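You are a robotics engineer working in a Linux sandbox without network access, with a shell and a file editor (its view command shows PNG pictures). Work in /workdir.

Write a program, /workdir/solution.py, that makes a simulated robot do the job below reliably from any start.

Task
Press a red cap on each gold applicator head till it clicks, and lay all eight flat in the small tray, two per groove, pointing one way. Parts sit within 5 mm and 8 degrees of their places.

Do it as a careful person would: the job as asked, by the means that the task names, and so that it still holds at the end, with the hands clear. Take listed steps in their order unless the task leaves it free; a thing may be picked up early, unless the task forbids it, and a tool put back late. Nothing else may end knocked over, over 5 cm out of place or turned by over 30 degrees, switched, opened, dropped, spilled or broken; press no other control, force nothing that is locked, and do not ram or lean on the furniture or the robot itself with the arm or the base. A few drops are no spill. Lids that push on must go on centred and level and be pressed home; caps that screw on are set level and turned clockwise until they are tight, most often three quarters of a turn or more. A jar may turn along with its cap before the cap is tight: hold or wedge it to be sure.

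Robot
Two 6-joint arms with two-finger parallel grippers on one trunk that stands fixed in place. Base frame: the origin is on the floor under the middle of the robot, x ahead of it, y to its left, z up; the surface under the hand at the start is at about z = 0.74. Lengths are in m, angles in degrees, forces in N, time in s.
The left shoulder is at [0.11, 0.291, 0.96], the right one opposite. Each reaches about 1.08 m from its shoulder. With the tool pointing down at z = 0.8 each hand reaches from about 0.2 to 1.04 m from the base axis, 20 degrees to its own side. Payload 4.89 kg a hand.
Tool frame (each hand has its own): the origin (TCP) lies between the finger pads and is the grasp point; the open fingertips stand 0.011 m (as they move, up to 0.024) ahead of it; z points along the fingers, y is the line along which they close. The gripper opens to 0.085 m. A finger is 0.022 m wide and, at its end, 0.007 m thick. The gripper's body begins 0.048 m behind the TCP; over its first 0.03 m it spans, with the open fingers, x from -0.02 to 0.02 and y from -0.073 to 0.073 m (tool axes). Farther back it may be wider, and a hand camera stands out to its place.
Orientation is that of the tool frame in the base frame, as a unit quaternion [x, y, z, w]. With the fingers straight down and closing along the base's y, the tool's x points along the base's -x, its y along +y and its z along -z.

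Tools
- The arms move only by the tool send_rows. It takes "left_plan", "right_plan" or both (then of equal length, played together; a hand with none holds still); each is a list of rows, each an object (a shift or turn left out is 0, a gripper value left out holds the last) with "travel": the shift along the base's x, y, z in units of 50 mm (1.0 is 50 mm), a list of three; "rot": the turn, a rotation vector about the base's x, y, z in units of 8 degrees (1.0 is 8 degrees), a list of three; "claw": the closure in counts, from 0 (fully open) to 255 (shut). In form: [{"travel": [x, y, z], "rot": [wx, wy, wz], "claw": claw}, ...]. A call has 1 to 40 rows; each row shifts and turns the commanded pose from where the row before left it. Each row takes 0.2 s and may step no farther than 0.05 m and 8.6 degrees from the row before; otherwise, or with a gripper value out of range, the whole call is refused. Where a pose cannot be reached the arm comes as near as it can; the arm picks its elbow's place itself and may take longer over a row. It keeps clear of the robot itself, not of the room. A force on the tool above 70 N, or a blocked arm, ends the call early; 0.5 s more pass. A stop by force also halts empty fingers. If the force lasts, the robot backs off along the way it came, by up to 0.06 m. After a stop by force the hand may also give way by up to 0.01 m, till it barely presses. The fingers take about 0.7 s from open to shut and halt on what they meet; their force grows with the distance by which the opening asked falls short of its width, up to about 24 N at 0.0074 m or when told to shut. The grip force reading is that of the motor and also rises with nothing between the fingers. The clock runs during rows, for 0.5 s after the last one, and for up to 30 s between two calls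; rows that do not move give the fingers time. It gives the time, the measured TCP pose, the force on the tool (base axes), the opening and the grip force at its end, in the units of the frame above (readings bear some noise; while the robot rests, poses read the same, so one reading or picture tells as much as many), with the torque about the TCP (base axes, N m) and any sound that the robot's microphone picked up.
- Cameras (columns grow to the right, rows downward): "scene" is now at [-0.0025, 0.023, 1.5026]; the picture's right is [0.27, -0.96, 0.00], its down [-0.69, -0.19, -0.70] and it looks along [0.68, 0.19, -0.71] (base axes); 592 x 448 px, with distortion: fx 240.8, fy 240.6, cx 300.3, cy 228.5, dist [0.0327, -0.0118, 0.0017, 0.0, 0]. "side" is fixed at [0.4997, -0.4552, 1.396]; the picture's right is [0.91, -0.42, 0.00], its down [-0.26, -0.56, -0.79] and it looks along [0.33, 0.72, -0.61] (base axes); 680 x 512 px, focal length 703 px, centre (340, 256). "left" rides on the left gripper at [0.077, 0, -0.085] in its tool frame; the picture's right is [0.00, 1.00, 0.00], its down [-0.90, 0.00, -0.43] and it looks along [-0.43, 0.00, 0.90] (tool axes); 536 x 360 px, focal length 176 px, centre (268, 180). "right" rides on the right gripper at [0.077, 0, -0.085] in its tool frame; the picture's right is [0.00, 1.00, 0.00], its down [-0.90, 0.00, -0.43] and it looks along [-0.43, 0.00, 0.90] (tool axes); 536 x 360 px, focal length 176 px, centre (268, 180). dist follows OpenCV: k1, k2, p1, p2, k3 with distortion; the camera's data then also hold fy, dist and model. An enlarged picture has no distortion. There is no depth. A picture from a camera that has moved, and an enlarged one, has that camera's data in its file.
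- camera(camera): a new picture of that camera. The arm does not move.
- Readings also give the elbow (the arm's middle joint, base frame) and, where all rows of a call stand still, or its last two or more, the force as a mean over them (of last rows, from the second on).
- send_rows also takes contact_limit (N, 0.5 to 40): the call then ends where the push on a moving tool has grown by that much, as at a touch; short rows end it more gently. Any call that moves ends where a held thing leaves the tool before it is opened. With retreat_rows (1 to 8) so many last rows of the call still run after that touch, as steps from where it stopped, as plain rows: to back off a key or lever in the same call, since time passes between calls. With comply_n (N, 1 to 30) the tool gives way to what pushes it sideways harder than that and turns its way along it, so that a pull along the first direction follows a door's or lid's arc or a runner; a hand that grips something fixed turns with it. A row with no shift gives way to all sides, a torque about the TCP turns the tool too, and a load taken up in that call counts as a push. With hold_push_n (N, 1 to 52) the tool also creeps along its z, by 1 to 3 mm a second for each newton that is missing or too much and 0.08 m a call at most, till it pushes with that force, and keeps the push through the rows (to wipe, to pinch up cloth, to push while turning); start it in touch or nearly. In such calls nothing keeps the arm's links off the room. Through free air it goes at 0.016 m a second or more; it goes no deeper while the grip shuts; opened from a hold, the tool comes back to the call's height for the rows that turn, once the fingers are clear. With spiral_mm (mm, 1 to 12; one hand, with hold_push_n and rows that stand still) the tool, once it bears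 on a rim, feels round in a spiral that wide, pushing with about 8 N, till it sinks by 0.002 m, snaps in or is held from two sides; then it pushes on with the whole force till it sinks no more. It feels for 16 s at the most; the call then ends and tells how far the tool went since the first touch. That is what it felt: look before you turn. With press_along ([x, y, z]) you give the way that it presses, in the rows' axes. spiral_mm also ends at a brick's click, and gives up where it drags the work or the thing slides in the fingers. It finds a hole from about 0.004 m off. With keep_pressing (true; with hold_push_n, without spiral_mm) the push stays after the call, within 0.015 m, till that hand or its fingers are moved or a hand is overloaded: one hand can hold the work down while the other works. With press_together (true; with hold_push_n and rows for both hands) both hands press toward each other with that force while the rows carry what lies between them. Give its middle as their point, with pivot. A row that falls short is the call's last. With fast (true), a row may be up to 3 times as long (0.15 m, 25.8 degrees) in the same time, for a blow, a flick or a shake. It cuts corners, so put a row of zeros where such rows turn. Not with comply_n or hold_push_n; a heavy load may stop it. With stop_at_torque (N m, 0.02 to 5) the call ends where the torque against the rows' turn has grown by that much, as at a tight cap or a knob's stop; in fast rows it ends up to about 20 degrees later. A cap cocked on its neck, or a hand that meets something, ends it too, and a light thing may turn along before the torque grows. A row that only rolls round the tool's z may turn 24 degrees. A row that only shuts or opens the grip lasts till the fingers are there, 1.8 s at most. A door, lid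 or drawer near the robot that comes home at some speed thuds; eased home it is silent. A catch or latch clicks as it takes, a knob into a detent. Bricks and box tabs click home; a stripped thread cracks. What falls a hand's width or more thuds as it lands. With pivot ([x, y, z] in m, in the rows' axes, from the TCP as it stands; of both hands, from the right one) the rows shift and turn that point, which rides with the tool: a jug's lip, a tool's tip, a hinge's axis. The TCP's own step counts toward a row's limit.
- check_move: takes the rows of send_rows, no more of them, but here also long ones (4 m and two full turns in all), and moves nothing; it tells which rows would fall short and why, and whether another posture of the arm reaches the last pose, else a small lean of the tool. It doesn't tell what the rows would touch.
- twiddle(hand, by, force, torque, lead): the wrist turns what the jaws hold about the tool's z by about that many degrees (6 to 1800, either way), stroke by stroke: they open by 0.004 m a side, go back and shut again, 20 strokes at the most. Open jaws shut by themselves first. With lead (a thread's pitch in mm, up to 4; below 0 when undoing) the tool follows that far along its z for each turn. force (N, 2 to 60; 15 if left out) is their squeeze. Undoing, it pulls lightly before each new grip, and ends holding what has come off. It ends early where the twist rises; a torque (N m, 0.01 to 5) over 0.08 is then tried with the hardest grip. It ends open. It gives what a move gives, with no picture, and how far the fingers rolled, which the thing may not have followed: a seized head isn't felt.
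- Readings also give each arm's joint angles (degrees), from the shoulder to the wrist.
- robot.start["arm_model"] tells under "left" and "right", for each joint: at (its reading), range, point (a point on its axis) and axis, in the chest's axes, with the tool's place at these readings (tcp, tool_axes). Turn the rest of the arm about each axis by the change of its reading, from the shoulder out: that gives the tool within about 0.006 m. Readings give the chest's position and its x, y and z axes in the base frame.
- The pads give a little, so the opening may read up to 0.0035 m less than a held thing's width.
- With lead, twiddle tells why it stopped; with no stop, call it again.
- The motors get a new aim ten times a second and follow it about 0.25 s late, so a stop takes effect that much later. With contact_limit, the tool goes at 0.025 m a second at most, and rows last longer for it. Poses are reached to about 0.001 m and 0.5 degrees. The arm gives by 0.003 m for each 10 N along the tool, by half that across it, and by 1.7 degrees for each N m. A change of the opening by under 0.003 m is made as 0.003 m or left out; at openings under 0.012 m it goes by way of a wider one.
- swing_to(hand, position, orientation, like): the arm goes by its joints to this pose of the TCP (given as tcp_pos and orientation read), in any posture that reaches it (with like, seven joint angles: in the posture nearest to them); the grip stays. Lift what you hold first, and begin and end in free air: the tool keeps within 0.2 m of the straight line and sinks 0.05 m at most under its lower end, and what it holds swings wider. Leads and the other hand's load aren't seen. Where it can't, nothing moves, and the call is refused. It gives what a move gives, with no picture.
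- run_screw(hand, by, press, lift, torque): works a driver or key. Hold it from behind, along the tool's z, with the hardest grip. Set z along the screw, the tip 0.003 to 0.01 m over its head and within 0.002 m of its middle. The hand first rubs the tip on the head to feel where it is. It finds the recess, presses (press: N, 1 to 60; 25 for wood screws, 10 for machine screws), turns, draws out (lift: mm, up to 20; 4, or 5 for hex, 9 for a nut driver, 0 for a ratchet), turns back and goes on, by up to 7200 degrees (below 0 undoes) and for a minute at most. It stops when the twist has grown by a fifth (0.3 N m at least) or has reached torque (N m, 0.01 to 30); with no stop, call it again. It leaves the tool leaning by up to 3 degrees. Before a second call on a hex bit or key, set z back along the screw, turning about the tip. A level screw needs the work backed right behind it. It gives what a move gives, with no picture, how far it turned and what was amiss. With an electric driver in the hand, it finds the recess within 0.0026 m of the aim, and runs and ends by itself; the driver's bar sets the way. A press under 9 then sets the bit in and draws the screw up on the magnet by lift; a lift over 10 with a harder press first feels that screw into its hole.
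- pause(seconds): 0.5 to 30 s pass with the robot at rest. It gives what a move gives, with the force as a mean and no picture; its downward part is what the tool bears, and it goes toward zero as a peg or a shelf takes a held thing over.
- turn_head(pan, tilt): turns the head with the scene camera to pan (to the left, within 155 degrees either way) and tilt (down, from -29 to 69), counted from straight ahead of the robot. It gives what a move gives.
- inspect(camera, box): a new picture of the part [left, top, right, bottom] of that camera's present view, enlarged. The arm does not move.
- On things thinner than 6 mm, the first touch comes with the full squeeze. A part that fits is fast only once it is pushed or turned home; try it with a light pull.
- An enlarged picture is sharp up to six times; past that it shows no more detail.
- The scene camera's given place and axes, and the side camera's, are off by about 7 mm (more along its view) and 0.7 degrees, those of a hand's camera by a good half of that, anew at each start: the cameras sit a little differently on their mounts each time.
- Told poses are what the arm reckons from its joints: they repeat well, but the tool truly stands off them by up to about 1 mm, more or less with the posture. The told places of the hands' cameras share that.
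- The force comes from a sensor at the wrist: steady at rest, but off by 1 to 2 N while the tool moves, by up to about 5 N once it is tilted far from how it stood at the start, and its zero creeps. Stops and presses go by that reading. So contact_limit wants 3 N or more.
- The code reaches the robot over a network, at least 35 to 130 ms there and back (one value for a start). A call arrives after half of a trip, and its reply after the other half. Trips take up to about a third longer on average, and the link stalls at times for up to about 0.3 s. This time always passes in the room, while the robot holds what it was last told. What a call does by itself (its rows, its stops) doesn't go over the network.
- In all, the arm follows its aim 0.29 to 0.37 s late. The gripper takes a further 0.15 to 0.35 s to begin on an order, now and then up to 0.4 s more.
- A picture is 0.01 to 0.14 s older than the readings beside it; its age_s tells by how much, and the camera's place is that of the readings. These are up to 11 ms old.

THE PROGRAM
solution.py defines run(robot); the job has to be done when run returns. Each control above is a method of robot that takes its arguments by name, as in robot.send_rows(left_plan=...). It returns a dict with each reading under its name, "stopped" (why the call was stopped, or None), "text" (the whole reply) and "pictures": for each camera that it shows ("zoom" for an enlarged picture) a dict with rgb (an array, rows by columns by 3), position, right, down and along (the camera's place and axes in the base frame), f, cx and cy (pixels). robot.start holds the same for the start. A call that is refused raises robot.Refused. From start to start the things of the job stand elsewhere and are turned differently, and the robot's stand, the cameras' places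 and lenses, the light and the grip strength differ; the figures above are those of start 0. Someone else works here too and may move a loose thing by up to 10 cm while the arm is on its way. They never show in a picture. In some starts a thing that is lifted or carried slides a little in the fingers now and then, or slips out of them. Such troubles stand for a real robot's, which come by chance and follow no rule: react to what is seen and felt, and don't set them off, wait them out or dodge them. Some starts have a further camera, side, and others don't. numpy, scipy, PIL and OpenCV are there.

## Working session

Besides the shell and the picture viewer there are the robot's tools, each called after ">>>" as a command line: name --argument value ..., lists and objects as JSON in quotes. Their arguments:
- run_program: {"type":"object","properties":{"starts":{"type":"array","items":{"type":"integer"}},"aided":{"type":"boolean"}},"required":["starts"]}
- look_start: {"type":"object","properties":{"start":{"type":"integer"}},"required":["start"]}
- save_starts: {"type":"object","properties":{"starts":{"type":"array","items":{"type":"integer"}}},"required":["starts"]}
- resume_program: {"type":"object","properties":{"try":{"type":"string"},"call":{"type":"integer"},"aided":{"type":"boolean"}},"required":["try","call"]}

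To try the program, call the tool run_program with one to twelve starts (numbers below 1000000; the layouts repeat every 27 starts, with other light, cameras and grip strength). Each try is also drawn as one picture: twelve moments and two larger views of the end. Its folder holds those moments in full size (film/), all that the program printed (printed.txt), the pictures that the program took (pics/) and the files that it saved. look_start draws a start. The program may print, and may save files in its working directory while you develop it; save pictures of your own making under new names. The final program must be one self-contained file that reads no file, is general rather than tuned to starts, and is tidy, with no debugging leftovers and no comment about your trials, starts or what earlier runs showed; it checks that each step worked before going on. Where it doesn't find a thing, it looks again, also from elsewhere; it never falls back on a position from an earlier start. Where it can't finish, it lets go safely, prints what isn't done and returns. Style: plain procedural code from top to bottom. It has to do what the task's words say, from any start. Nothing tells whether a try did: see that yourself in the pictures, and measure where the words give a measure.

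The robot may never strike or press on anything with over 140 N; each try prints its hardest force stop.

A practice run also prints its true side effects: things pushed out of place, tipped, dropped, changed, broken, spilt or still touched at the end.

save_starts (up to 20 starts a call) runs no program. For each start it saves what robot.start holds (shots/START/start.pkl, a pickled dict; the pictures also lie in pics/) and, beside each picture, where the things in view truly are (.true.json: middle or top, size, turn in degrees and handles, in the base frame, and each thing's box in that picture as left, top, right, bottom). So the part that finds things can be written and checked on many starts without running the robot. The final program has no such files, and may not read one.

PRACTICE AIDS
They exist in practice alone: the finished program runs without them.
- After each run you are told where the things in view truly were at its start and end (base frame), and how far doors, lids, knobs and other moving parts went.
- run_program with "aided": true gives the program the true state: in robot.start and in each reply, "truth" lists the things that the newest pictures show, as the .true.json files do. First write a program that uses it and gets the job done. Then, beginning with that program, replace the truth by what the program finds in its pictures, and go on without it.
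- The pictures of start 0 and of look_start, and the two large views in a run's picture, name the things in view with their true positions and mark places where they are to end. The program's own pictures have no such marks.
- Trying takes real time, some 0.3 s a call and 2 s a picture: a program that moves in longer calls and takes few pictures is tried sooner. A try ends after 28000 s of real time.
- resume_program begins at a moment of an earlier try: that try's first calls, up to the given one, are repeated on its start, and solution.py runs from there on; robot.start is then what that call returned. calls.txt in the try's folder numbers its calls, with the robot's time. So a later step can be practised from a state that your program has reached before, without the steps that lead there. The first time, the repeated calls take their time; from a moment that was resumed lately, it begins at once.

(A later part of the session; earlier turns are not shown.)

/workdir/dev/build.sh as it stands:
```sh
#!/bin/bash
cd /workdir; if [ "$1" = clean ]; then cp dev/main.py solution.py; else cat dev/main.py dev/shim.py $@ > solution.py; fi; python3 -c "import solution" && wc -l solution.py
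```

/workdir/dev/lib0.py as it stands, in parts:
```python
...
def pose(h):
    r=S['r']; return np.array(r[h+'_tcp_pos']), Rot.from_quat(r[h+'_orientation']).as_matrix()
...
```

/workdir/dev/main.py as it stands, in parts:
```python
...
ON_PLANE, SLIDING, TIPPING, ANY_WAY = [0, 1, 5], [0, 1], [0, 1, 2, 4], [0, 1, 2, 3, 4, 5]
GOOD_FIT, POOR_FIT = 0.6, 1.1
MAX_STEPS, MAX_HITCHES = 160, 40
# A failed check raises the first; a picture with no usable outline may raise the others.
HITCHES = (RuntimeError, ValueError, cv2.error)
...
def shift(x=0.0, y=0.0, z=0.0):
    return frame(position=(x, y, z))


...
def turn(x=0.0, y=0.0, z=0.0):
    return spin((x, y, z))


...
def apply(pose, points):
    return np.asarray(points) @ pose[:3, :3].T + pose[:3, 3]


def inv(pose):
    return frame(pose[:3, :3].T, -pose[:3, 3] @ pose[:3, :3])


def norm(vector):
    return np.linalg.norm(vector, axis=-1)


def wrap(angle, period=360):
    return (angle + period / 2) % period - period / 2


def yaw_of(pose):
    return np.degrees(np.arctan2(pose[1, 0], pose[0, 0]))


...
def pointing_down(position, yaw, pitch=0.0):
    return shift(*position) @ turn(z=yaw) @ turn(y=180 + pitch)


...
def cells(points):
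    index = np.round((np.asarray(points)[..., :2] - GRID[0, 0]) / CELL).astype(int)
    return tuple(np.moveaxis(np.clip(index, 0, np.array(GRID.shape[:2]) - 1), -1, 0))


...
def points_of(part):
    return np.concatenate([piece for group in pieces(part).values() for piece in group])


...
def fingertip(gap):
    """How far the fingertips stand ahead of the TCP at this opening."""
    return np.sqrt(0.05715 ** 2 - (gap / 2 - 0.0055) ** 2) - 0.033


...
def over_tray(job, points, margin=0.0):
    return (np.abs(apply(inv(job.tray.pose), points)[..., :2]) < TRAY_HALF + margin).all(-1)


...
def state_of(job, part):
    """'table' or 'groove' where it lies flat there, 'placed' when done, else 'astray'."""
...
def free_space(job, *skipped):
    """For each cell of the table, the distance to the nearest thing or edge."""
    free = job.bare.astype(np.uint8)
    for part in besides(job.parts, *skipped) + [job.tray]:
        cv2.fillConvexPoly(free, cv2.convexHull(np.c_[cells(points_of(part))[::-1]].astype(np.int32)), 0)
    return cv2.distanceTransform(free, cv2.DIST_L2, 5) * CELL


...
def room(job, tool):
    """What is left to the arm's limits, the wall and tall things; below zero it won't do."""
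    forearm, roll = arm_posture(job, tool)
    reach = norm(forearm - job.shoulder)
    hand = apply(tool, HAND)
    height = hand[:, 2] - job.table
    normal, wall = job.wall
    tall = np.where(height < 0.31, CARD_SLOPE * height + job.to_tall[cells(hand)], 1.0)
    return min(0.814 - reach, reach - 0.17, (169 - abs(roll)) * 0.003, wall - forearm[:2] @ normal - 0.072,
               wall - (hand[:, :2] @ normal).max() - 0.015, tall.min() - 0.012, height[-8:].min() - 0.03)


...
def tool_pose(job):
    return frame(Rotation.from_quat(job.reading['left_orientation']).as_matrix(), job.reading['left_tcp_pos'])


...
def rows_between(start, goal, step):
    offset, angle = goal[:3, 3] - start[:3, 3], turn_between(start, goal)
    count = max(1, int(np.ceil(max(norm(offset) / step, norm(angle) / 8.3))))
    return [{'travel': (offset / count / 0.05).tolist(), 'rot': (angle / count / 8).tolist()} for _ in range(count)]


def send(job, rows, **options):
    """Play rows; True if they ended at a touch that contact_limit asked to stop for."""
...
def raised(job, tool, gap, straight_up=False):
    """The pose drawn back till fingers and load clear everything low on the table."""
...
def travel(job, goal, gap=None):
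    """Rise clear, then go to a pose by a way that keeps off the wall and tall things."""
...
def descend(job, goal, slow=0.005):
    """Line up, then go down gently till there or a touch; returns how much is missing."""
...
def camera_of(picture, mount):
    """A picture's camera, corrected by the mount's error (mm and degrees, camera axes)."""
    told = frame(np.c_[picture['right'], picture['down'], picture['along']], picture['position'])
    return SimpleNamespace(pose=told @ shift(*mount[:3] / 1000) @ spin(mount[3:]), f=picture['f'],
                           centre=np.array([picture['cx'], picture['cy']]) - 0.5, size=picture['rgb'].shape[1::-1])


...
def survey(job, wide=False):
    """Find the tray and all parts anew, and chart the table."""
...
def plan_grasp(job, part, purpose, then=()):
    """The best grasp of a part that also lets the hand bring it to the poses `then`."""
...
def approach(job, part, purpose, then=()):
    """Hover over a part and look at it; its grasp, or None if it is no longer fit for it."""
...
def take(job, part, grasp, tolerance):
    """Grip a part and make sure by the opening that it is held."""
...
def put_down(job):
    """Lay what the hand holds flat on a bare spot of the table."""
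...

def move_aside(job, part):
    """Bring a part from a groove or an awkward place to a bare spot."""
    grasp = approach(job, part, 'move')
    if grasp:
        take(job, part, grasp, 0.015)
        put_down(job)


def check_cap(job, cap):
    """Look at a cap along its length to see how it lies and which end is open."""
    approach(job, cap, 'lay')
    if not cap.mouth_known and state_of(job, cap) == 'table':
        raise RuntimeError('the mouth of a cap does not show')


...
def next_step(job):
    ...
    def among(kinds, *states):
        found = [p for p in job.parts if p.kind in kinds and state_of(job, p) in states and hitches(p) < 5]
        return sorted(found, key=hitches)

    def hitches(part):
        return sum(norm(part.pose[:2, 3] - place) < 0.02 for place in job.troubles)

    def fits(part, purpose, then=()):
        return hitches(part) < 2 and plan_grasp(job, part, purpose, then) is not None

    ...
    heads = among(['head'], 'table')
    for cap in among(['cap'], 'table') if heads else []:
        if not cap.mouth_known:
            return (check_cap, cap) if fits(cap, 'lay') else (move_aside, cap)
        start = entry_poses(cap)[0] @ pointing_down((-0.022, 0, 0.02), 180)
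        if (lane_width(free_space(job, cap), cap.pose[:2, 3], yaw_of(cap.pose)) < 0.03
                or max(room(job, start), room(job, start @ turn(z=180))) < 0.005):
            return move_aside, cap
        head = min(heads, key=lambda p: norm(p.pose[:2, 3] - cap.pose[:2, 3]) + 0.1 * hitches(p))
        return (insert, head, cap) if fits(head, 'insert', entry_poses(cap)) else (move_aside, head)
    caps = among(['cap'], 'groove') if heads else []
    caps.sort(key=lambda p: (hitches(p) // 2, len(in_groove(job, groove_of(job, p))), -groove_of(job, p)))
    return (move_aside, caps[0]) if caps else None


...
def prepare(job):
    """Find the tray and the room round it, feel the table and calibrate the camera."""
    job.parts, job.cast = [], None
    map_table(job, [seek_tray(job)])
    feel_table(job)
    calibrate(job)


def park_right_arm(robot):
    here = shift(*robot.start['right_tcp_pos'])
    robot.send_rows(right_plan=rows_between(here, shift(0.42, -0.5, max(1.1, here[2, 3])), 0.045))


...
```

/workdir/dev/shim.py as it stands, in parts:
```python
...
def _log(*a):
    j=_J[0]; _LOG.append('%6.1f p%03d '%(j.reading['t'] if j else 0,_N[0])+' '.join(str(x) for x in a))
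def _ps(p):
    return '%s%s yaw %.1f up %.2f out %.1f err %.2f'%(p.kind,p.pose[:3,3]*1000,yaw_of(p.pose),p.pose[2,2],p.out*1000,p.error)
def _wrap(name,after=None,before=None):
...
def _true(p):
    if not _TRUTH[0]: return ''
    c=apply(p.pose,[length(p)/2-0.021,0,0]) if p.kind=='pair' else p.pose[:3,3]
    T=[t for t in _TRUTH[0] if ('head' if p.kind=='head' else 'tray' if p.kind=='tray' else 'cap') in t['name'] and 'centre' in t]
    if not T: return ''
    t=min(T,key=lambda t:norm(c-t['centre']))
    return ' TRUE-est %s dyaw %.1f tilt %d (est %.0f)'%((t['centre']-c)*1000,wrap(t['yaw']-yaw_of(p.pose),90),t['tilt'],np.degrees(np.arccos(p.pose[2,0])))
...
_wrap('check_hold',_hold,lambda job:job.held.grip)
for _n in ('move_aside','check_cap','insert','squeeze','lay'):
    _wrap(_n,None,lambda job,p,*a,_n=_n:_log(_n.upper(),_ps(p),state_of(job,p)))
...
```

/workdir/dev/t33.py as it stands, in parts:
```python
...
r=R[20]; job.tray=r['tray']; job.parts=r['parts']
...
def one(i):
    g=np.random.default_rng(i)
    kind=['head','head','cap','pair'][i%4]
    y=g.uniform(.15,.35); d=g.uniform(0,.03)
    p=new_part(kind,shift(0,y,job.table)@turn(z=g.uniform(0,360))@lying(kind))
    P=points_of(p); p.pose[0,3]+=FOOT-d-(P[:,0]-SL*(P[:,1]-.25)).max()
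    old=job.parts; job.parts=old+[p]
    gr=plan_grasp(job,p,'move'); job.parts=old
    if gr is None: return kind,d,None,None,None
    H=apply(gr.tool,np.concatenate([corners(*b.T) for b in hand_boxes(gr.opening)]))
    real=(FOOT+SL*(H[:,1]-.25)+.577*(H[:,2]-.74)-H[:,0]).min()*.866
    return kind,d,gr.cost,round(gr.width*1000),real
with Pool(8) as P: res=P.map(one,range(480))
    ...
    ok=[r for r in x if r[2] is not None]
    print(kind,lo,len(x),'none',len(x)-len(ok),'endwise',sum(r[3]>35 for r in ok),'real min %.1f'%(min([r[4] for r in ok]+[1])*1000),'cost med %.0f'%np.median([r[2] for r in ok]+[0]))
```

```bash
cd /workdir/dev && python3 - <<'E'
s=open('main.py').read()
s=s.replace('''def move_aside(job, part):
    """Bring a part from a groove or an awkward place to a bare spot."""
    grasp = approach(job, part, 'move')
    if grasp:
''','''def draw_out(job, part):
    """Press the shut fingertips lightly on a hemmed-in part and draw it toward open table."""
    crest = np.r_[apply(part.pose, [-0.016 * (part.kind == 'head'), 0, 0])[:2], points_of(part)[:, 2].max()]
    ways = np.array([turn(z=angle)[:3, 0] for angle in range(0, 360, 15)])
    space = np.minimum(free_space(job, part), 0.04)
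    way = ways[space[cells(crest + ways[:, None] * np.arange(0.02, 0.07, 0.01)[:, None])].sum(1).argmax()]
    options = [pointing_down(crest, 0) @ turn(z=yaw) @ turn(y=pitch) @ shift(z=-fingertip(0))
               for pitch in (0, 10, -10, 20, -20) for yaw in sorted(range(-180, 180, 30), key=abs)]
    tool = next((tool for tool in options if min(room(job, tool), room(job, shift(*0.04 * way) @ tool)) > 0), None)
    if tool is None:
        raise RuntimeError('a %s cannot be reached' % part.kind)
    travel(job, raised(job, tool, 0.0), 0.0)
    descend(job, tool @ shift(z=0.004), slow=0.01)
    here = tool_pose(job)
    send(job, [{}] + rows_between(here, shift(*0.04 * way) @ here, 0.003), hold_push_n=3)
    part.pose = shift(*0.04 * way) @ part.pose
    travel(job, raised(job, tool_pose(job), 0.0))


def move_aside(job, part):
    """Bring a part from a groove or an awkward place to a bare spot."""
    state = state_of(job, part)
    grasp = approach(job, part, 'move')
    hemmed_in = state_of(job, part) == state and (grasp is None or grasp.cost > AWKWARD_GRASP)
    if hemmed_in and not over_tray(job, part.pose[:3, 3]):
        draw_out(job, part)
        grasp = approach(job, part, 'move')
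    if grasp:
''')
s=s.replace("GOOD_FIT, POOR_FIT = 0.6, 1.1\n","GOOD_FIT, POOR_FIT, AWKWARD_GRASP = 0.6, 1.1, 30\n")
open('main.py','w').write(s)
E
cat > dragtest.py <<'E'


# ======== test of draw_out ========
def _drag_test(robot):
    start = robot.start
    job = SimpleNamespace(robot=robot, reading=start, table=0.74, mount=np.zeros(6), cast=None, tray=None,
                          parts=[], held=None, troubles=[], failed_grasps=[])
    job.shoulder = np.add(start['chest position'], start['arm_model']['left']['point'][0])
    job.lens = camera_of(start['pictures']['left'], job.mount)
    job.lens.pose = inv(tool_pose(job)) @ job.lens.pose
    park_right_arm(robot); prepare(job); survey(job)
    move_aside(job,[p for p in job.parts if p.kind=='cap'][0])
    for p in [p for p in job.parts if state_of(job,p)=='table']:
        try:
            approach(job,p,'move'); b=p.pose.copy()
            _log('DRAW',_ps(p)); draw_out(job,p); _log('  expect',_ps(p),'way',(p.pose[:3,3]-b[:3,3])*1000,'rel',wrap(np.degrees(np.arctan2(*(p.pose[1::-1,3]-b[1::-1,3])))-yaw_of(b)))
            approach(job,p,'move')
        except HITCHES as e:
            _log('  lost',_true(p))
_run=_drag_test
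_wrap('send',lambda job,r,b,dt,rows,**k:k.get('hold_push_n') and _log('   push',job.reading['left_tcp_pos'],job.reading['left_wrist_force'],job.reading['stopped']))
E
cd .. && bash dev/build.sh dev/dragtest.py
```

```text
1473 solution.py
```

>>> run_program --starts '[608,519]' --aided true

```text
start 608: the program ran to its end; ended at 245 s after 130 calls; force stops 0; side effects: none; picture: runs/031_start608/film.png
truly, at the start (base frame, m): small grooved tray middle [0.605, 0.266, 0.747], turned -84.0 degrees; gold applicator head middle [0.703, 0.502, 0.747], turned 115.0 degrees; gold applicator head middle [0.607, 0.087, 0.747], turned 151.0 degrees; gold applicator head middle [0.773, 0.341, 0.747], turned -61.0 degrees; gold applicator head middle [0.512, 0.129, 0.747], turned 128.0 degrees; gold applicator head middle [0.686, 0.407, 0.747], turned 44.0 degrees; gold applicator head middle [0.582, 0.433, 0.747], turned 13.0 degrees; gold applicator head middle [0.831, 0.253, 0.747], turned -151.0 degrees; gold applicator head middle [0.77, 0.105, 0.747], turned -155.0 degrees; red cap middle [0.683, 0.302, 0.752], turned 6.0 degrees; red cap middle [0.689, 0.248, 0.752], turned 6.0 degrees; red cap middle [0.629, 0.296, 0.752], turned 6.0 degrees; red cap middle [0.635, 0.239, 0.752], turned 6.0 degrees; red cap middle [0.575, 0.291, 0.752], turned 6.0 degrees; red cap middle [0.581, 0.236, 0.752], turned 6.0 degrees; red cap middle [0.522, 0.284, 0.752], turned 6.0 degrees
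truly, at the end (base frame, m): small grooved tray middle [0.605, 0.266, 0.747], turned -84.0 degrees; gold applicator head middle [0.709, 0.503, 0.747], turned 115.0 degrees; gold applicator head middle [0.609, 0.088, 0.747], turned 152.0 degrees; gold applicator head middle [0.778, 0.376, 0.747], turned -61.0 degrees; gold applicator head middle [0.515, 0.13, 0.747], turned 129.0 degrees; gold applicator head middle [0.691, 0.404, 0.747], turned 44.0 degrees; gold applicator head middle [0.582, 0.434, 0.747], turned 14.0 degrees; gold applicator head middle [0.831, 0.253, 0.747], turned -151.0 degrees; gold applicator head middle [0.77, 0.105, 0.747], turned -155.0 degrees; red cap middle [0.683, 0.302, 0.752], turned 6.0 degrees; red cap middle [0.689, 0.248, 0.752], turned 6.0 degrees; red cap middle [0.629, 0.296, 0.752], turned 6.0 degrees; red cap middle [0.635, 0.239, 0.752], turned 6.0 degrees; red cap middle [0.575, 0.291, 0.752], turned 6.0 degrees; red cap middle [0.581, 0.235, 0.752], turned 6.0 degrees; red cap middle [0.522, 0.283, 0.752], turned 6.0 degrees

start 519: the program ran to its end; ended at 235 s after 126 calls; force stops 0; side effects: none; picture: runs/031_start519/film.png
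truly, at the start (base frame, m): small grooved tray middle [0.846, 0.23, 0.747], turned -90.0 degrees; gold applicator head middle [0.825, 0.426, 0.747], turned -33.0 degrees; gold applicator head middle [0.907, 0.394, 0.747], turned -36.0 degrees; gold applicator head middle [0.781, 0.492, 0.747], turned 66.0 degrees; gold applicator head middle [0.7, 0.083, 0.747], turned 83.0 degrees; gold applicator head middle [0.688, 0.343, 0.747], turned 135.0 degrees; gold applicator head middle [0.787, 0.084, 0.747], turned 143.0 degrees; gold applicator head middle [0.945, 0.049, 0.747], turned -84.0 degrees; gold applicator head middle [0.803, 0.019, 0.747], turned -80.0 degrees; red cap middle [0.927, 0.257, 0.752], turned 0.0 degrees; red cap middle [0.927, 0.203, 0.752], turned 0.0 degrees; red cap middle [0.873, 0.258, 0.752], turned 0.0 degrees; red cap middle [0.873, 0.2, 0.752], turned 0.0 degrees; red cap middle [0.819, 0.259, 0.752], turned 0.0 degrees; red cap middle [0.819, 0.202, 0.752], turned 0.0 degrees; red cap middle [0.765, 0.257, 0.752], turned 0.0 degrees
truly, at the end (base frame, m): small grooved tray middle [0.846, 0.23, 0.747], turned -90.0 degrees; gold applicator head middle [0.864, 0.424, 0.747], turned -34.0 degrees; gold applicator head middle [0.944, 0.402, 0.747], turned -36.0 degrees; gold applicator head middle [0.791, 0.492, 0.747], turned 66.0 degrees; gold applicator head middle [0.708, 0.086, 0.747], turned 83.0 degrees; gold applicator head middle [0.697, 0.346, 0.747], turned 135.0 degrees; gold applicator head middle [0.792, 0.086, 0.747], turned 144.0 degrees; gold applicator head middle [0.943, 0.049, 0.747], turned -84.0 degrees; gold applicator head middle [0.794, 0.019, 0.747], turned -80.0 degrees; red cap middle [0.927, 0.257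, 0.752], turned 0.0 degrees; red cap middle [0.927, 0.203, 0.752], turned 0.0 degrees; red cap middle [0.873, 0.257, 0.752], turned 0.0 degrees; red cap middle [0.826, 0.358, 0.749], turned 62.0 degrees; red cap middle [0.819, 0.258, 0.752], turned 0.0 degrees; red cap middle [0.819, 0.202, 0.752], turned 0.0 degrees; red cap middle [0.765, 0.256, 0.752], turned 0.0 degrees
```

```bash
cd /workdir && grep -A9 "DRAW" runs/031_start608/log.txt | cut -c1-200 | head -90;  grep -A5 "DRAW" runs/031_start519/log.txt | cut -c1-200 | head -60
```

```text
  74.3 p022 DRAW head[771.8 341.7 746.3] yaw -151.3 up 0.99 out 0.0 err 0.09
  80.5 p022    descend missing 4.2 err [0.2 0.4 4.2] F [0.6, -0.3, 0.9]
  84.2 p022    push [0.7951, 0.3884, 0.7818] [0.1, -1.2, 3.3] None
  85.7 p022   expect head[782.1 380.3 746.3] yaw -151.3 up 0.99 out 0.0 err 0.09 way [10.4 38.6  0. ] rel -133.71617031553484
  87.7 p023   examine head[777.8 376.7 746.3] yaw -150.5 up 0.99 out 0.0 err 0.11 table moved [-4.3 -3.6  0. ] 0.8   TRUE-est [ 0.2 -0.7  0.7] dyaw -0.5 tilt 99 (est 99)
  90.7 p024   examine head[606.6  87.7 746.3] yaw 60.9 up 0.99 out 0.0 err 0.12 table moved [-0.4 -0.4  0. ] 0.1   TRUE-est [ 0.4 -0.7  0.7] dyaw 0.1 tilt 99 (est 99)
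  90.7 p024 DRAW head[606.6  87.7 746.3] yaw 60.9 up 0.99 out 0.0 err 0.12
  97.7 p024    descend missing 4.1 err [ 0.3 -0.1  4.2] F [0.4, -0.1, 0.6]
 101.4 p024    push [0.6396, 0.0742, 0.7754] [0.1, -0.1, 0.5] None
 103.1 p024   expect head[646.6  87.7 746.3] yaw 60.9 up 0.99 out 0.0 err 0.12 way [40.  0.  0.] rel -60.887456631358134
 105.6 p025   examine head[608.6  88.5 746.3] yaw 60.9 up 0.99 out 0.0 err 0.16 table moved [-38.    0.8   0. ] 0.1   TRUE-est [ 0.4 -0.5  0.7] dyaw 1.1 tilt 99 (est 99)
 108.7 p026   examine head[769.8 105.6 746.3] yaw 115.1 up 0.99 out 0.0 err 0.12 table moved [ 0.  -0.2  0. ] 0.1   TRUE-est [ 0.2 -0.6  0.7] dyaw -0.1 tilt 99 (est 99)
 108.7 p026 DRAW head[769.8 105.6 746.3] yaw 115.1 up 0.99 out 0.0 err 0.12
 117.2 p026    descend missing 4.1 err [ 0.1 -0.   4.3] F [0.5, 0.0, 0.7]
 120.9 p026    push [0.7862, 0.1305, 0.7716] [0.2, 0.0, 0.8] None
 122.6 p026   expect head[780.1 144.2 746.3] yaw 115.1 up 0.99 out 0.0 err 0.12 way [10.4 38.6  0. ] rel -40.066384080379606
 125.3 p027   examine head[769.7 105.6 746.3] yaw 114.8 up 0.99 out 0.0 err 0.23 table moved [-10.4 -38.6   0. ] 0.3   TRUE-est [ 0.3 -0.6  0.7] dyaw 0.2 tilt 99 (est 99)
 128.8 p028   examine head[511.2 129.3 746.3] yaw 38.2 up 0.99 out 0.0 err 0.11 table moved [-0.4  0.2  0. ] 0.1   TRUE-est [ 0.8 -0.3  0.7] dyaw -0.2 tilt 99 (est 99)
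 128.8 p028 DRAW head[511.2 129.3 746.3] yaw 38.2 up 0.99 out 0.0 err 0.11
 137.8 p028    descend missing 4.2 err [-0.9 -0.1  4.2] F [0.5, -0.8, 0.9]
 141.5 p028    push [0.5389, 0.1191, 0.7769] [0.2, -0.3, 0.6] None
 143.2 p028   expect head[551.2 129.3 746.3] yaw 38.2 up 0.99 out 0.0 err 0.11 way [40.  0.  0.] rel -38.23519721596438
 145.1 p029   examine head[514.5 130.1 746.3] yaw 38.3 up 0.99 out 0.0 err 0.27 table moved [-36.7   0.8   0. ] 0.0   TRUE-est [ 0.5 -0.1  0.7] dyaw 0.7 tilt 99 (est 99)
 149.1 p030   examine head[830.7 252.8 746.3] yaw 119.4 up 0.99 out 0.0 err 0.16 table moved [ 0.4 -0.7  0. ] 0.1   TRUE-est [0.3 0.2 0.7] dyaw -0.4 tilt 99 (est 99)
 149.1 p030 DRAW head[830.7 252.8 746.3] yaw 119.4 up 0.99 out 0.0 err 0.16
 157.8 p030    descend missing 4.1 err [ 1.  -0.   4.1] F [0.8, 0.0, 0.6]
 161.5 p030    push [0.7986, 0.2396, 0.7746] [0.7, -0.3, 0.9] None
 163.2 p030   expect head[790.7 252.8 746.3] yaw 119.4 up 0.99 out 0.0 err 0.16 way [-40.   0.   0.] rel 60.579916923981784
 169.6 p032   examine head[830.2 253.3 746.3] yaw 119.5 up 0.99 out 0.0 err 0.13 table moved [39.5  0.5  0. ] 0.1   TRUE-est [ 0.8 -0.3  0.7] dyaw -0.5 tilt 99 (est 99)
 174.1 p033   examine head[685.1 406.8 746.3] yaw -46.1 up 0.99 out 0.0 err 0.13 table moved [0.2 0.1 0. ] 0.3   TRUE-est [0.9 0.2 0.7] dyaw 0.1 tilt 99 (est 99)
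 174.1 p033 DRAW head[685.1 406.8 746.3] yaw -46.1 up 0.99 out 0.0 err 0.13
 180.5 p033    descend missing 4.2 err [-0.3 -0.1  5.4] F [0.3, -0.2, 0.5]
 184.2 p033    push [0.7142, 0.4181, 0.7766] [0.2, -0.5, 0.5] None
 185.9 p033   expect head[725.1 406.8 746.3] yaw -46.1 up 0.99 out 0.0 err 0.13 way [40.  0.  0.] rel 46.086913821318205
 188.0 p034   examine head[690.4 404.  746.3] yaw -46.0 up 0.99 out 0.0 err 0.38 table moved [-34.7  -2.8   0. ] 0.1   TRUE-est [0.6 0.  0.7] dyaw 0.0 tilt 99 (est 99)
 190.1 p035   examine head[581.4 433.8 746.3] yaw -76.5 up 0.99 out 0.0 err 0.13 table moved [0.2 0.5 0. ] 0.0   TRUE-est [ 0.6 -0.8  0.7] dyaw -0.5 tilt 99 (est 99)
 190.1 p035 DRAW head[581.4 433.8 746.3] yaw -76.5 up 0.99 out 0.0 err 0.13
 197.5 p035    descend missing 4.4 err [0.1 0.7 4.4] F [0.4, -0.3, 1.1]
 201.2 p035    push [0.6185, 0.4496, 0.7756] [0.1, -0.1, 0.8] None
 202.8 p035   expect head[621.4 433.8 746.3] yaw -76.5 up 0.99 out 0.0 err 0.13 way [40.  0.  0.] rel 76.53430694930967
 209.7 p037   examine head[581.2 433.9 746.3] yaw -75.5 up 0.99 out 0.0 err 0.17 table moved [-40.2   0.1   0. ] 1.0   TRUE-est [0.8 0.1 0.7] dyaw -0.5 tilt 99 (est 99)
 212.2 p038   examine head[702.2 502.6 746.3] yaw 24.7 up 0.99 out 0.0 err 0.12 table moved [-0.2 -0.2  0. ] 0.2   TRUE-est [ 0.8 -0.6  0.7] dyaw 0.3 tilt 99 (est 99)
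 212.2 p038 DRAW head[702.2 502.6 746.3] yaw 24.7 up 0.99 out 0.0 err 0.12
 218.5 p038    descend missing 4.3 err [-0.2  0.2  4.3] F [0.3, -0.4, 1.0]
 222.2 p038    push [0.7283, 0.4955, 0.776] [0.2, -0.7, 0.0] None
 223.9 p038   expect head[742.2 502.6 746.3] yaw 24.7 up 0.99 out 0.0 err 0.12 way [40.  0.  0.] rel -24.664874235197743
 225.6 p039   examine head[707.9 503.  746.3] yaw 24.6 up 0.99 out 0.0 err 0.25 table moved [-34.3   0.4   0. ] 0.1   TRUE-est [1.1 0.  0.7] dyaw 0.4 tilt 99 (est 99)
 228.9 p040   examine cap[519.7 408.8 748.5] yaw -83.6 up 1.00 out 0.0 err 0.10 table moved [-0.3  0.8  0. ] 0.3 mouth  TRUE-est [   2.3 -125.8    3.5] dyaw -0.4 tilt 90 (est 90)
 228.9 p040 DRAW cap[519.7 408.8 748.5] yaw -83.6 up 1.00 out 0.0 err 0.10
 236.9 p040    descend missing 5.1 err [0.8 0.9 5.1] F [0.4, 0.1, 0.8]
 240.6 p040    push [0.5195, 0.4494, 0.7818] [0.5, -1.5, 3.3] None
 242.0 p040   expect cap[519.7 448.8 748.5] yaw -83.6 up 1.00 out 0.0 err 0.10 way [ 0. 40.  0.] rel 173.6109016154278
 245.2 p041   examine cap[519.2 438.3 748.5] yaw -84.0 up 1.00 out 0.0 err 0.10 table moved [ -0.6 -10.5   0. ] 0.4 mouth  TRUE-est [   2.8 -155.3    3.5] dyaw -0.0 tilt 90 (est 90)
 245.2 p041 real 225 cpu 19
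  74.0 p022 DRAW head[944.   48.9 746.1] yaw -174.3 up 0.99 out 0.0 err 0.09
  83.3 p022    descend missing 4.4 err [-1.6  0.9  4.4] F [-1.3, -1.1, 1.2]
  87.0 p022    push [0.9154, 0.0529, 0.7698] [-0.3, -1.5, 0.6] None
  88.9 p022   expect head[904.   48.9 746.1] yaw -174.3 up 0.99 out 0.0 err 0.09 way [-40.   0.   0.] rel -5.749946886400608
  98.7 p023 !! in examine : a head is not where it was 
  98.7 p023   lost  TRUE-est [39.   0.1  0.9] dyaw 0.3 tilt 99 (est 99)
--
 101.4 p024 DRAW head[786.3  84.  746.1] yaw 53.4 up 0.99 out 0.0 err 0.13
 109.8 p024    descend missing 4.2 err [ 0.1 -0.2  4.2] F [0.2, -0.7, 0.8]
 113.5 p024    push [0.816, 0.0816, 0.7765] [-0.4, -0.2, 0.3] None
 115.2 p024   expect head[824.9  94.3 746.1] yaw 53.4 up 0.99 out 0.0 err 0.13 way [38.6 10.4  0. ] rel -38.43339003085288
 117.5 p025   examine head[791.4  85.8 746.1] yaw 53.6 up 0.99 out 0.0 err 0.10 table moved [-33.5  -8.5   0. ] 0.2   TRUE-est [0.6 0.2 0.9] dyaw 0.4 tilt 99 (est 99)
 120.6 p026   examine head[698.8  82.2 746.1] yaw -6.8 up 0.99 out 0.0 err 0.11 table moved [0.7 0.1 0. ] 0.1   TRUE-est [1.2 0.8 0.9] dyaw -0.2 tilt 99 (est 99)
 120.6 p026 DRAW head[698.8  82.2 746.1] yaw -6.8 up 0.99 out 0.0 err 0.11
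 126.9 p026    descend missing 4.4 err [-0.3  0.6  4.4] F [-0.3, -0.4, 0.8]
 130.6 p026    push [0.7182, 0.1043, 0.7776] [-0.4, -0.4, 0.7] None
 132.3 p026   expect head[733.4 102.2 746.1] yaw -6.8 up 0.99 out 0.0 err 0.11 way [34.6 20.   0. ] rel 36.76775109617802
 133.6 p027   examine head[707.6  85.5 746.1] yaw -7.2 up 0.99 out 0.0 err 0.12 table moved [-25.9 -16.7   0. ] 0.5   TRUE-est [0.4 0.5 0.9] dyaw 0.2 tilt 99 (est 99)
 136.6 p028   examine head[687.3 343.  746.1] yaw 44.5 up 0.99 out 0.0 err 0.10 table moved [-0.  -0.1  0. ] 0.0   TRUE-est [0.7 0.  0.9] dyaw 0.5 tilt 99 (est 99)
 136.6 p028 DRAW head[687.3 343.  746.1] yaw 44.5 up 0.99 out 0.0 err 0.10
 143.5 p028    descend missing 4.4 err [ 0.3 -0.2  4.4] F [0.3, -0.8, 0.8]
 147.2 p028    push [0.7155, 0.3417, 0.7783] [0.0, -0.4, -0.1] None
 148.7 p028   expect head[726.  353.3 746.1] yaw 44.5 up 0.99 out 0.0 err 0.10 way [38.6 10.4  0. ] rel -29.521602590970247
 150.8 p029   examine head[696.5 345.2 746.1] yaw 44.8 up 0.99 out 0.0 err 0.09 table moved [-29.5  -8.1   0. ] 0.3   TRUE-est [0.5 0.8 0.9] dyaw 0.2 tilt 99 (est 99)
 153.2 p030   examine head[905.9 393.  746.1] yaw -126.1 up 0.99 out 0.0 err 0.10 table moved [0.3 0.5 0. ] 0.1   TRUE-est [1.1 1.  0.9] dyaw 0.1 tilt 99 (est 99)
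 153.2 p030 DRAW head[905.9 393.  746.1] yaw -126.1 up 0.99 out 0.0 err 0.10
 160.2 p030    descend missing 4.0 err [0.6 0.1 4. ] F [0.1, -0.5, 0.3]
 163.9 p030    push [0.9548, 0.4158, 0.7815] [-0.8, -1.6, 2.5] None
 165.3 p030   expect head[944.5 403.3 746.1] yaw -126.1 up 0.99 out 0.0 err 0.10 way [38.6 10.4  0. ] rel 141.106267527535
 167.7 p031   examine head[943.1 401.4 746.1] yaw -126.2 up 0.99 out 0.0 err 0.10 table moved [-1.4 -2.   0. ] 0.1   TRUE-est [0.9 0.6 0.9] dyaw 0.2 tilt 99 (est 99)
 169.7 p032   examine head[823.9 425.9 746.1] yaw -123.3 up 0.99 out 0.0 err 0.10 table moved [-0.   0.5  0. ] 0.2   TRUE-est [1.1 0.1 0.9] dyaw 0.3 tilt 99 (est 99)
 169.7 p032 DRAW head[823.9 425.9 746.1] yaw -123.3 up 0.99 out 0.0 err 0.10
 176.6 p032    descend missing 4.2 err [-0.5 -0.2  4.4] F [0.0, -0.1, 0.4]
 180.3 p032    push [0.8729, 0.4389, 0.7817] [-1.2, -0.9, 3.8] None
 181.8 p032   expect head[863.9 425.9 746.1] yaw -123.3 up 0.99 out 0.0 err 0.10 way [40.  0.  0.] rel 123.34598549065907
 184.3 p033   examine head[862.9 423.7 746.1] yaw -123.6 up 0.99 out 0.0 err 0.10 table moved [-0.9 -2.2  0. ] 0.3   TRUE-est [1.1 0.3 0.9] dyaw -0.4 tilt 99 (est 99)
 187.7 p034   examine head[780.1 491.5 746.1] yaw -23.9 up 0.99 out 0.0 err 0.11 table moved [ 0.1 -0.3  0. ] 0.2   TRUE-est [0.9 0.5 0.9] dyaw -0.1 tilt 99 (est 99)
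 187.7 p034 DRAW head[780.1 491.5 746.1] yaw -23.9 up 0.99 out 0.0 err 0.11
 194.8 p034    descend missing 4.4 err [-0.2 -0.5  4.5] F [0.6, -0.2, 0.5]
 198.5 p034    push [0.8056, 0.4975, 0.7766] [0.6, -0.8, 0.1] None
 200.1 p034   expect head[820.1 491.5 746.1] yaw -23.9 up 0.99 out 0.0 err 0.11 way [40.  0.  0.] rel 23.93364804386576
 201.9 p035   examine head[790.4 491.8 746.1] yaw -24.2 up 0.99 out 0.0 err 0.12 table moved [-29.7   0.3   0. ] 0.2   TRUE-est [0.6 0.2 0.9] dyaw 0.2 tilt 99 (est 99)
 205.7 p036   examine head[802.7  18.6 746.1] yaw -170.4 up 0.99 out 0.0 err 0.10 table moved [0.6 0.4 0. ] 0.1   TRUE-est [0.3 0.4 0.9] dyaw 0.4 tilt 99 (est 99)
 205.7 p036 DRAW head[802.7  18.6 746.1] yaw -170.4 up 0.99 out 0.0 err 0.10
 212.0 p036    descend missing 4.1 err [ 0.3 -0.1  4.1] F [0.1, -0.5, 1.0]
 215.7 p036    push [0.7779, 0.021, 0.7775] [0.9, -0.4, 0.3] None
 217.3 p036   expect head[762.7  18.6 746.1] yaw -170.4 up 0.99 out 0.0 err 0.10 way [-40.   0.   0.] rel -9.608406724790939
 218.7 p037   examine head[792.9  19.  746.1] yaw -170.2 up 0.99 out 0.0 err 0.08 table moved [30.2  0.4  0. ] 0.2   TRUE-est [1.1 0.  0.9] dyaw 0.2 tilt 99 (est 99)
 221.9 p038   examine cap[795.5 360.  748.3] yaw -30.0 up 1.00 out 0.0 err 0.11 table moved [-0.5 -0.   0. ] 0.2 mouth  TRUE-est [0.5 0.  0.7] dyaw 0.0 tilt 90 (est 90)
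 221.9 p038 DRAW cap[795.5 360.  748.3] yaw -30.0 up 1.00 out 0.0 err 0.11
 228.1 p038    descend missing 4.9 err [ 0.5 -0.5  4.9] F [0.0, -0.8, 1.1]
 231.8 p038    push [0.836, 0.3593, 0.7816] [-0.7, -1.0, 3.5] None
 233.3 p038   expect cap[835.5 360.  748.3] yaw -30.0 up 1.00 out 0.0 err 0.11 way [40.  0.  0.] rel 30.02938309064831
 235.0 p039   examine cap[825.5 356.9 748.3] yaw -28.4 up 1.00 out 0.0 err 0.07 table moved [-9.9 -3.   0. ] 1.6 mouth  TRUE-est [0.5 1.1 0.7] dyaw 0.4 tilt 90 (est 90)
 235.0 p039 real 221 cpu 14
```

```bash
cd /workdir/dev && python3 - <<'E'
s=open('main.py').read()
old=s[s.index('def draw_out(job, part):'):s.index('def move_aside(job, part):')]
new='''def way_out(job, part):
    """The shift that takes a part toward the most open stretch of table."""
    # The fingertips slide off a head's sloping top unless they draw it collar first.
    angles = range(115, 246, 10) if part.kind == 'head' else range(0, 360, 10)
    ways = np.array([turn(z=yaw_of(part.pose) + angle)[:3, 0] for angle in angles])
    ahead = cells(part.pose[:3, 3] + ways[:, None] * np.arange(0.02, 0.07, 0.01)[:, None])
    space = np.minimum(free_space(job, part)[ahead], 0.04) + np.minimum(job.to_tall[ahead], 0.06)
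    return shift(*0.04 * ways[space.sum(1).argmax()])


def draw_out(job, part):
    """Press the shut fingertips lightly on a hemmed-in part and draw it into the open."""
    way = way_out(job, part)
    crest = np.r_[apply(part.pose, [-0.016 * (part.kind == 'head'), 0, 0])[:2], points_of(part)[:, 2].max()]
    options = [pointing_down(crest, yaw, pitch) @ shift(z=-fingertip(0))
               for pitch in (0, 10, -10, 20, -20) for yaw in sorted(range(-180, 180, 30), key=abs)]
    tool = next((tool for tool in options if min(room(job, tool), room(job, way @ tool)) > 0), None)
    if tool is None:
        raise RuntimeError('a %s cannot be reached' % part.kind)
    travel(job, raised(job, tool, 0.0), 0.0)
    descend(job, tool @ shift(z=0.004), slow=0.01)
    send(job, [{}] + rows_between(tool_pose(job), way @ tool_pose(job), 0.003), hold_push_n=3)
    part.pose = way @ part.pose


'''
s=s.replace(old,new)
s=s.replace("tall.min() - 0.012, height","tall.min() - 0.009, height")
open('main.py','w').write(s)
s=open('t33.py').read()
s=s.replace("gr=plan_grasp(job,p,'move'); job.parts=old\n    if gr is None: return kind,d,None,None,None",
"""gr=plan_grasp(job,p,'move'); dragged=gr is None or gr.cost>AWKWARD_GRASP
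    if dragged: w=way_out(job,p); p.pose=shift(*w[:3,3]*.85)@p.pose; gr=plan_grasp(job,p,'move')
    job.parts=old
    if gr is None or gr.cost>30: print(kind,round(d*1000),round(yaw_of(p.pose)),w[:3,3]*1000,gr and gr.cost)
    if gr is None: return kind,d,None,None,None,dragged""").replace("round(gr.width*1000),real","round(gr.width*1000),real,dragged").replace("'endwise'","'dragged',sum(r[5] for r in x),'endwise'")
open('t33.py','w').write(s)
E
time python3 t33.py 029_start608 0.877 0;  python3 t33.py 027_start530 1.072 0.116
```

```text
map foot 0.8760000000000007 [ 0.01  0.   -0.   -0.01] true 0.877
map foot 0.8800000000000007 [ 0.01  0.   -0.   -0.01] true 0.877
map foot 0.8800000000000007 [ 0.01  0.   -0.   -0.01] true 0.877
head 0 33 none 0 dragged 21 endwise 0 real min 4.9 cost med 14
head 5 36 none 0 dragged 15 endwise 0 real min 8.5 cost med 10
head 10 48 none 0 dragged 18 endwise 0 real min 7.8 cost med 8
head 15 54 none 0 dragged 16 endwise 0 real min 9.5 cost med 7
head 20 38 none 0 dragged 13 endwise 0 real min 13.3 cost med 4
head 25 31 none 0 dragged 3 endwise 0 real min 14.1 cost med 6
cap 0 14 none 0 dragged 0 endwise 6 real min 7.0 cost med 14
cap 5 18 none 0 dragged 0 endwise 10 real min 7.2 cost med 15
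cap 10 20 none 0 dragged 0 endwise 9 real min 10.2 cost med 11
cap 15 22 none 0 dragged 0 endwise 9 real min 13.5 cost med 9
cap 20 24 none 0 dragged 0 endwise 7 real min 19.9 cost med 6
cap 25 22 none 0 dragged 0 endwise 11 real min 20.1 cost med 7
pair 0 15 none 0 dragged 0 endwise 5 real min 8.5 cost med 12
pair 5 14 none 0 dragged 0 endwise 7 real min 8.1 cost med 11
pair 10 21 none 0 dragged 0 endwise 13 real min 12.2 cost med 11
pair 15 22 none 0 dragged 0 endwise 4 real min 14.7 cost med 8
pair 20 20 none 0 dragged 0 endwise 3 real min 16.6 cost med 5
pair 25 28 none 0 dragged 0 endwise 13 real min 19.3 cost med 7
map foot 1.068000000000001 [ 0.01  0.   -0.   -0.01] true 1.0604
map foot 1.076000000000001 [ 0.01  0.   -0.   -0.01] true 1.072
map foot 1.088000000000001 [ 0.01  0.   -0.   -0.01] true 1.0836000000000001
head 0 83 [-37.97 -12.57   0.  ] 56.36133511358792
head 9 97 [-34.04 -21.01   0.  ] 52.03018941105391
head 17 -82 [-35.49  18.46   0.  ] 31.62098897453829
head 15 101 [-27.87 -28.69   0.  ] 54.15295174443989
head 11 -126 [-19.55  34.89   0.  ] 30.573341241193333
head 12 -83 [-38.07  12.26   0.  ] 36.612768810786456
head 8 69 [-39.92  -2.47   0.  ] 58.3738488485998
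head 6 -109 [-28.77  27.79   0.  ] 52.285542186899974
head 6 76 [-39.28  -7.57   0.  ] 55.55897497812356
head 15 90 [-32.57 -23.22   0.  ] 55.13318254253548
head 11 -77 [-39.06   8.64   0.  ] 32.9840564109512
head 22 86 [-30.37 -26.03   0.  ] 52.049851651116235
head 3 106 [-30.03 -26.43   0.  ] 51.93420440985332
head 8 108 [-29.21 -27.33   0.  ] 55.54006134350668
head 3 -106 [-30.09  26.36   0.  ] 53.030882933600104
head 1 -100 [-32.6   23.18   0.  ] 56.191647230079994
head 16 -85 [-37.57  13.74   0.  ] 32.29643958409215
head 19 -105 [-30.44  25.95   0.  ] 30.656366824230687
head 2 108 [-29.31 -27.22   0.  ] 52.3108959433108
head 16 -94 [-34.96  19.44   0.  ] 52.05242132172693
head 8 80 [-38.68 -10.2    0.  ] 56.63104739706891
head 11 -125 [-20.16  34.55   0.  ] 31.1934769599467
head 24 -122 [-15.43  36.9    0.  ] 30.086207278416943
head 2 109 [-28.62 -27.94   0.  ] 52.35832031528088
head 27 82 [-27.05 -29.46   0.  ] 52.01841155781567
head 1 -142 [-8.71 39.04  0.  ] 57.59023738457664
head 1 -75 [-37.53  13.83   0.  ] None
head 25 -122 [-9.2  38.93  0.  ] 52.41198730167386
head 18 -104 [-30.88  25.43   0.  ] 30.840759511354527
head 0 78 [-38.98  -8.98   0.  ] 59.37758810391766
head 11 82 [-38.28 -11.61   0.  ] 53.09844926788474
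head 1 -121 [-22.27  33.23   0.  ] 55.13897980134523
head 18 62 [-39.95   2.02   0.  ] 32.883608492326
head 17 88 [-36.87 -15.5    0.  ] 52.07166360211179
head 21 -112 [-21.71  33.6    0.  ] 52.31665987906582
head 3 75 [-39.43  -6.73   0.  ] 57.663513151361826
head 9 -80 [-38.59  10.52   0.  ] 37.129732868563266
head 17 -81 [-38.51  10.81   0.  ] 31.180036161806314
head 6 97 [-33.82 -21.37   0.  ] 54.19493136594987
head 8 99 [-33.31 -22.15   0.  ] 52.010957348285096
head 1 -111 [-27.75  28.81   0.  ] 53.63362459512582
head 18 89 [-33.34 -22.1    0.  ] 52.078976182854376
head 28 68 [-23.99 -32.01   0.  ] 68.96929598427167
head 8 -107 [-29.89  26.58   0.  ] 52.26192056388661
head 0 86 [-37.3  -14.44   0.  ] 55.20892356077553
head 11 -94 [-34.91  19.53   0.  ] 56.92863066498407
head 5 -104 [-31.25  24.97   0.  ] 52.904321105953215
head 29 80 [-22.73 -32.91   0.  ] 51.99785704600453
head 2 90 [-36.14 -17.15   0.  ] 53.83224567730423
head 24 -92 [-21.94  33.45   0.  ] 56.79269484554058
head 13 87 [-37.12 -14.89   0.  ] 52.062298266853986
head 15 70 [-38.59 -10.52   0.  ] 57.135856988326125
head 19 69 [-39.88  -3.07   0.  ] 31.551346233970726
head 5 52 [-38.99   8.92   0.  ] 36.85304710726365
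head 13 -98 [-33.46  21.91   0.  ] 52.01136824709173
head 18 -113 [-21.29  33.86   0.  ] 52.32372507071148
head 2 -94 [-34.87  19.6    0.  ] 56.52617429268952
head 0 33 none 1 dragged 24 endwise 15 real min 6.8 cost med 27
head 5 36 none 0 dragged 20 endwise 9 real min 6.9 cost med 15
head 10 48 none 0 dragged 24 endwise 6 real min 9.3 cost med 15
head 15 54 none 0 dragged 19 endwise 5 real min 10.7 cost med 15
head 20 38 none 0 dragged 16 endwise 4 real min 15.7 cost med 16
head 25 31 none 0 dragged 14 endwise 3 real min 20.5 cost med 11
cap 0 14 none 0 dragged 2 endwise 6 real min 6.7 cost med 14
cap 5 18 none 0 dragged 0 endwise 11 real min 9.7 cost med 20
cap 10 20 none 0 dragged 0 endwise 9 real min 13.7 cost med 18
cap 15 22 none 0 dragged 0 endwise 9 real min 15.9 cost med 14
cap 20 24 none 0 dragged 0 endwise 7 real min 16.8 cost med 10
cap 25 22 none 0 dragged 0 endwise 12 real min 25.1 cost med 13
pair 0 15 none 0 dragged 0 endwise 7 real min 8.5 cost med 17
pair 5 14 none 0 dragged 0 endwise 8 real min 9.2 cost med 18
pair 10 21 none 0 dragged 0 endwise 14 real min 12.8 cost med 17
pair 15 22 none 0 dragged 0 endwise 11 real min 15.6 cost med 14
pair 20 20 none 0 dragged 0 endwise 5 real min 18.2 cost med 11
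pair 25 28 none 0 dragged 0 endwise 13 real min 25.0 cost med 13
real	0m42.832s
user	1m20.391s
sys	0m0.422s
```

```bash
cd /workdir/dev && python3 - <<'E'
s=open('main.py').read()
old=s[s.index('def move_aside(job, part):'):s.index('def check_cap(job, cap):')]
new='''def move_aside(job, part):
    """Bring a part from a groove or an awkward place to a bare spot."""
    state = state_of(job, part)
    grasp = approach(job, part, 'move')
    # Where every grasp is awkward, drawing the part out and grasping it are tried by turns.
    awkward = grasp is None or (grasp.cost > AWKWARD_GRASP and hitches_at(job, part) % 2 == 0)
    if awkward and state_of(job, part) == state and not over_tray(job, part.pose[:3, 3]):
        draw_out(job, part)
    elif grasp:
        take(job, part, grasp, 0.015)
        put_down(job)


'''
s=s.replace(old,new)
s=s.replace('''def way_out(job, part):''','''def hitches_at(job, part):
    return sum(norm(part.pose[:2, 3] - place) < 0.02 for place in job.troubles)


def way_out(job, part):''')
s=s.replace('''    def hitches(part):
        return sum(norm(part.pose[:2, 3] - place) < 0.02 for place in job.troubles)

''','')
s=s.replace('''        found = [p for p in job.parts if p.kind in kinds and state_of(job, p) in states and hitches(p) < 5]
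        return sorted(found, key=hitches)
''','''        found = [p for p in job.parts if p.kind in kinds and state_of(job, p) in states and hitches_at(job, p) < 5]
        return sorted(found, key=lambda p: hitches_at(job, p))
''')
s=s.replace("return hitches(part) < 2 and","return hitches_at(job, part) < 2 and").replace("0.1 * hitches(p))","0.1 * hitches_at(job, p))").replace("(hitches(p) // 2,","(hitches_at(job, p) // 2,")
s=s.replace("np.minimum(job.to_tall[ahead], 0.06)","np.minimum(job.to_tall[ahead], 0.12)")
open('main.py','w').write(s)
s=open('shim.py').read()
s=s.replace("for _n in ('move_aside',","for _n in ('draw_out','move_aside',")
open('shim.py','w').write(s)
E
grep -n "hitches" main.py; cat > dragforce.py <<'E'


# ======== draw every head out once before it is used ========
_ns=next_step; _DRAWN=[]
def next_step(job):
    st=_ns(job)
    if st and st[0] is insert and not any(st[1] is p for p in _DRAWN):
        _DRAWN.append(st[1])
        def both(job,p):
            approach(job,p,'move'); draw_out(job,p)
        return both,st[1]
    return st
E
cd .. && bash dev/build.sh
```

```text
1144:def hitches_at(job, part):
1178:    awkward = grasp is None or (grasp.cost > AWKWARD_GRASP and hitches_at(job, part) % 2 == 0)
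1275:        found = [p for p in job.parts if p.kind in kinds and state_of(job, p) in states and hitches_at(job, p) < 5]
1276:        return sorted(found, key=lambda p: hitches_at(job, p))
1279:        return hitches_at(job, part) < 2 and plan_grasp(job, part, purpose, then) is not None
1297:        head = min(heads, key=lambda p: norm(p.pose[:2, 3] - cap.pose[:2, 3]) + 0.1 * hitches_at(job, p))
1300:    caps.sort(key=lambda p: (hitches_at(job, p) // 2, len(in_groove(job, groove_of(job, p))), -groove_of(job, p)))
1335:    prepared, surveyed, idle_surveys, shuffles, hitches = False, False, 0, 0, 0
1363:            surveyed, hitches = False, hitches + 1
1367:            if hitches >= MAX_HITCHES:
1459 solution.py
```

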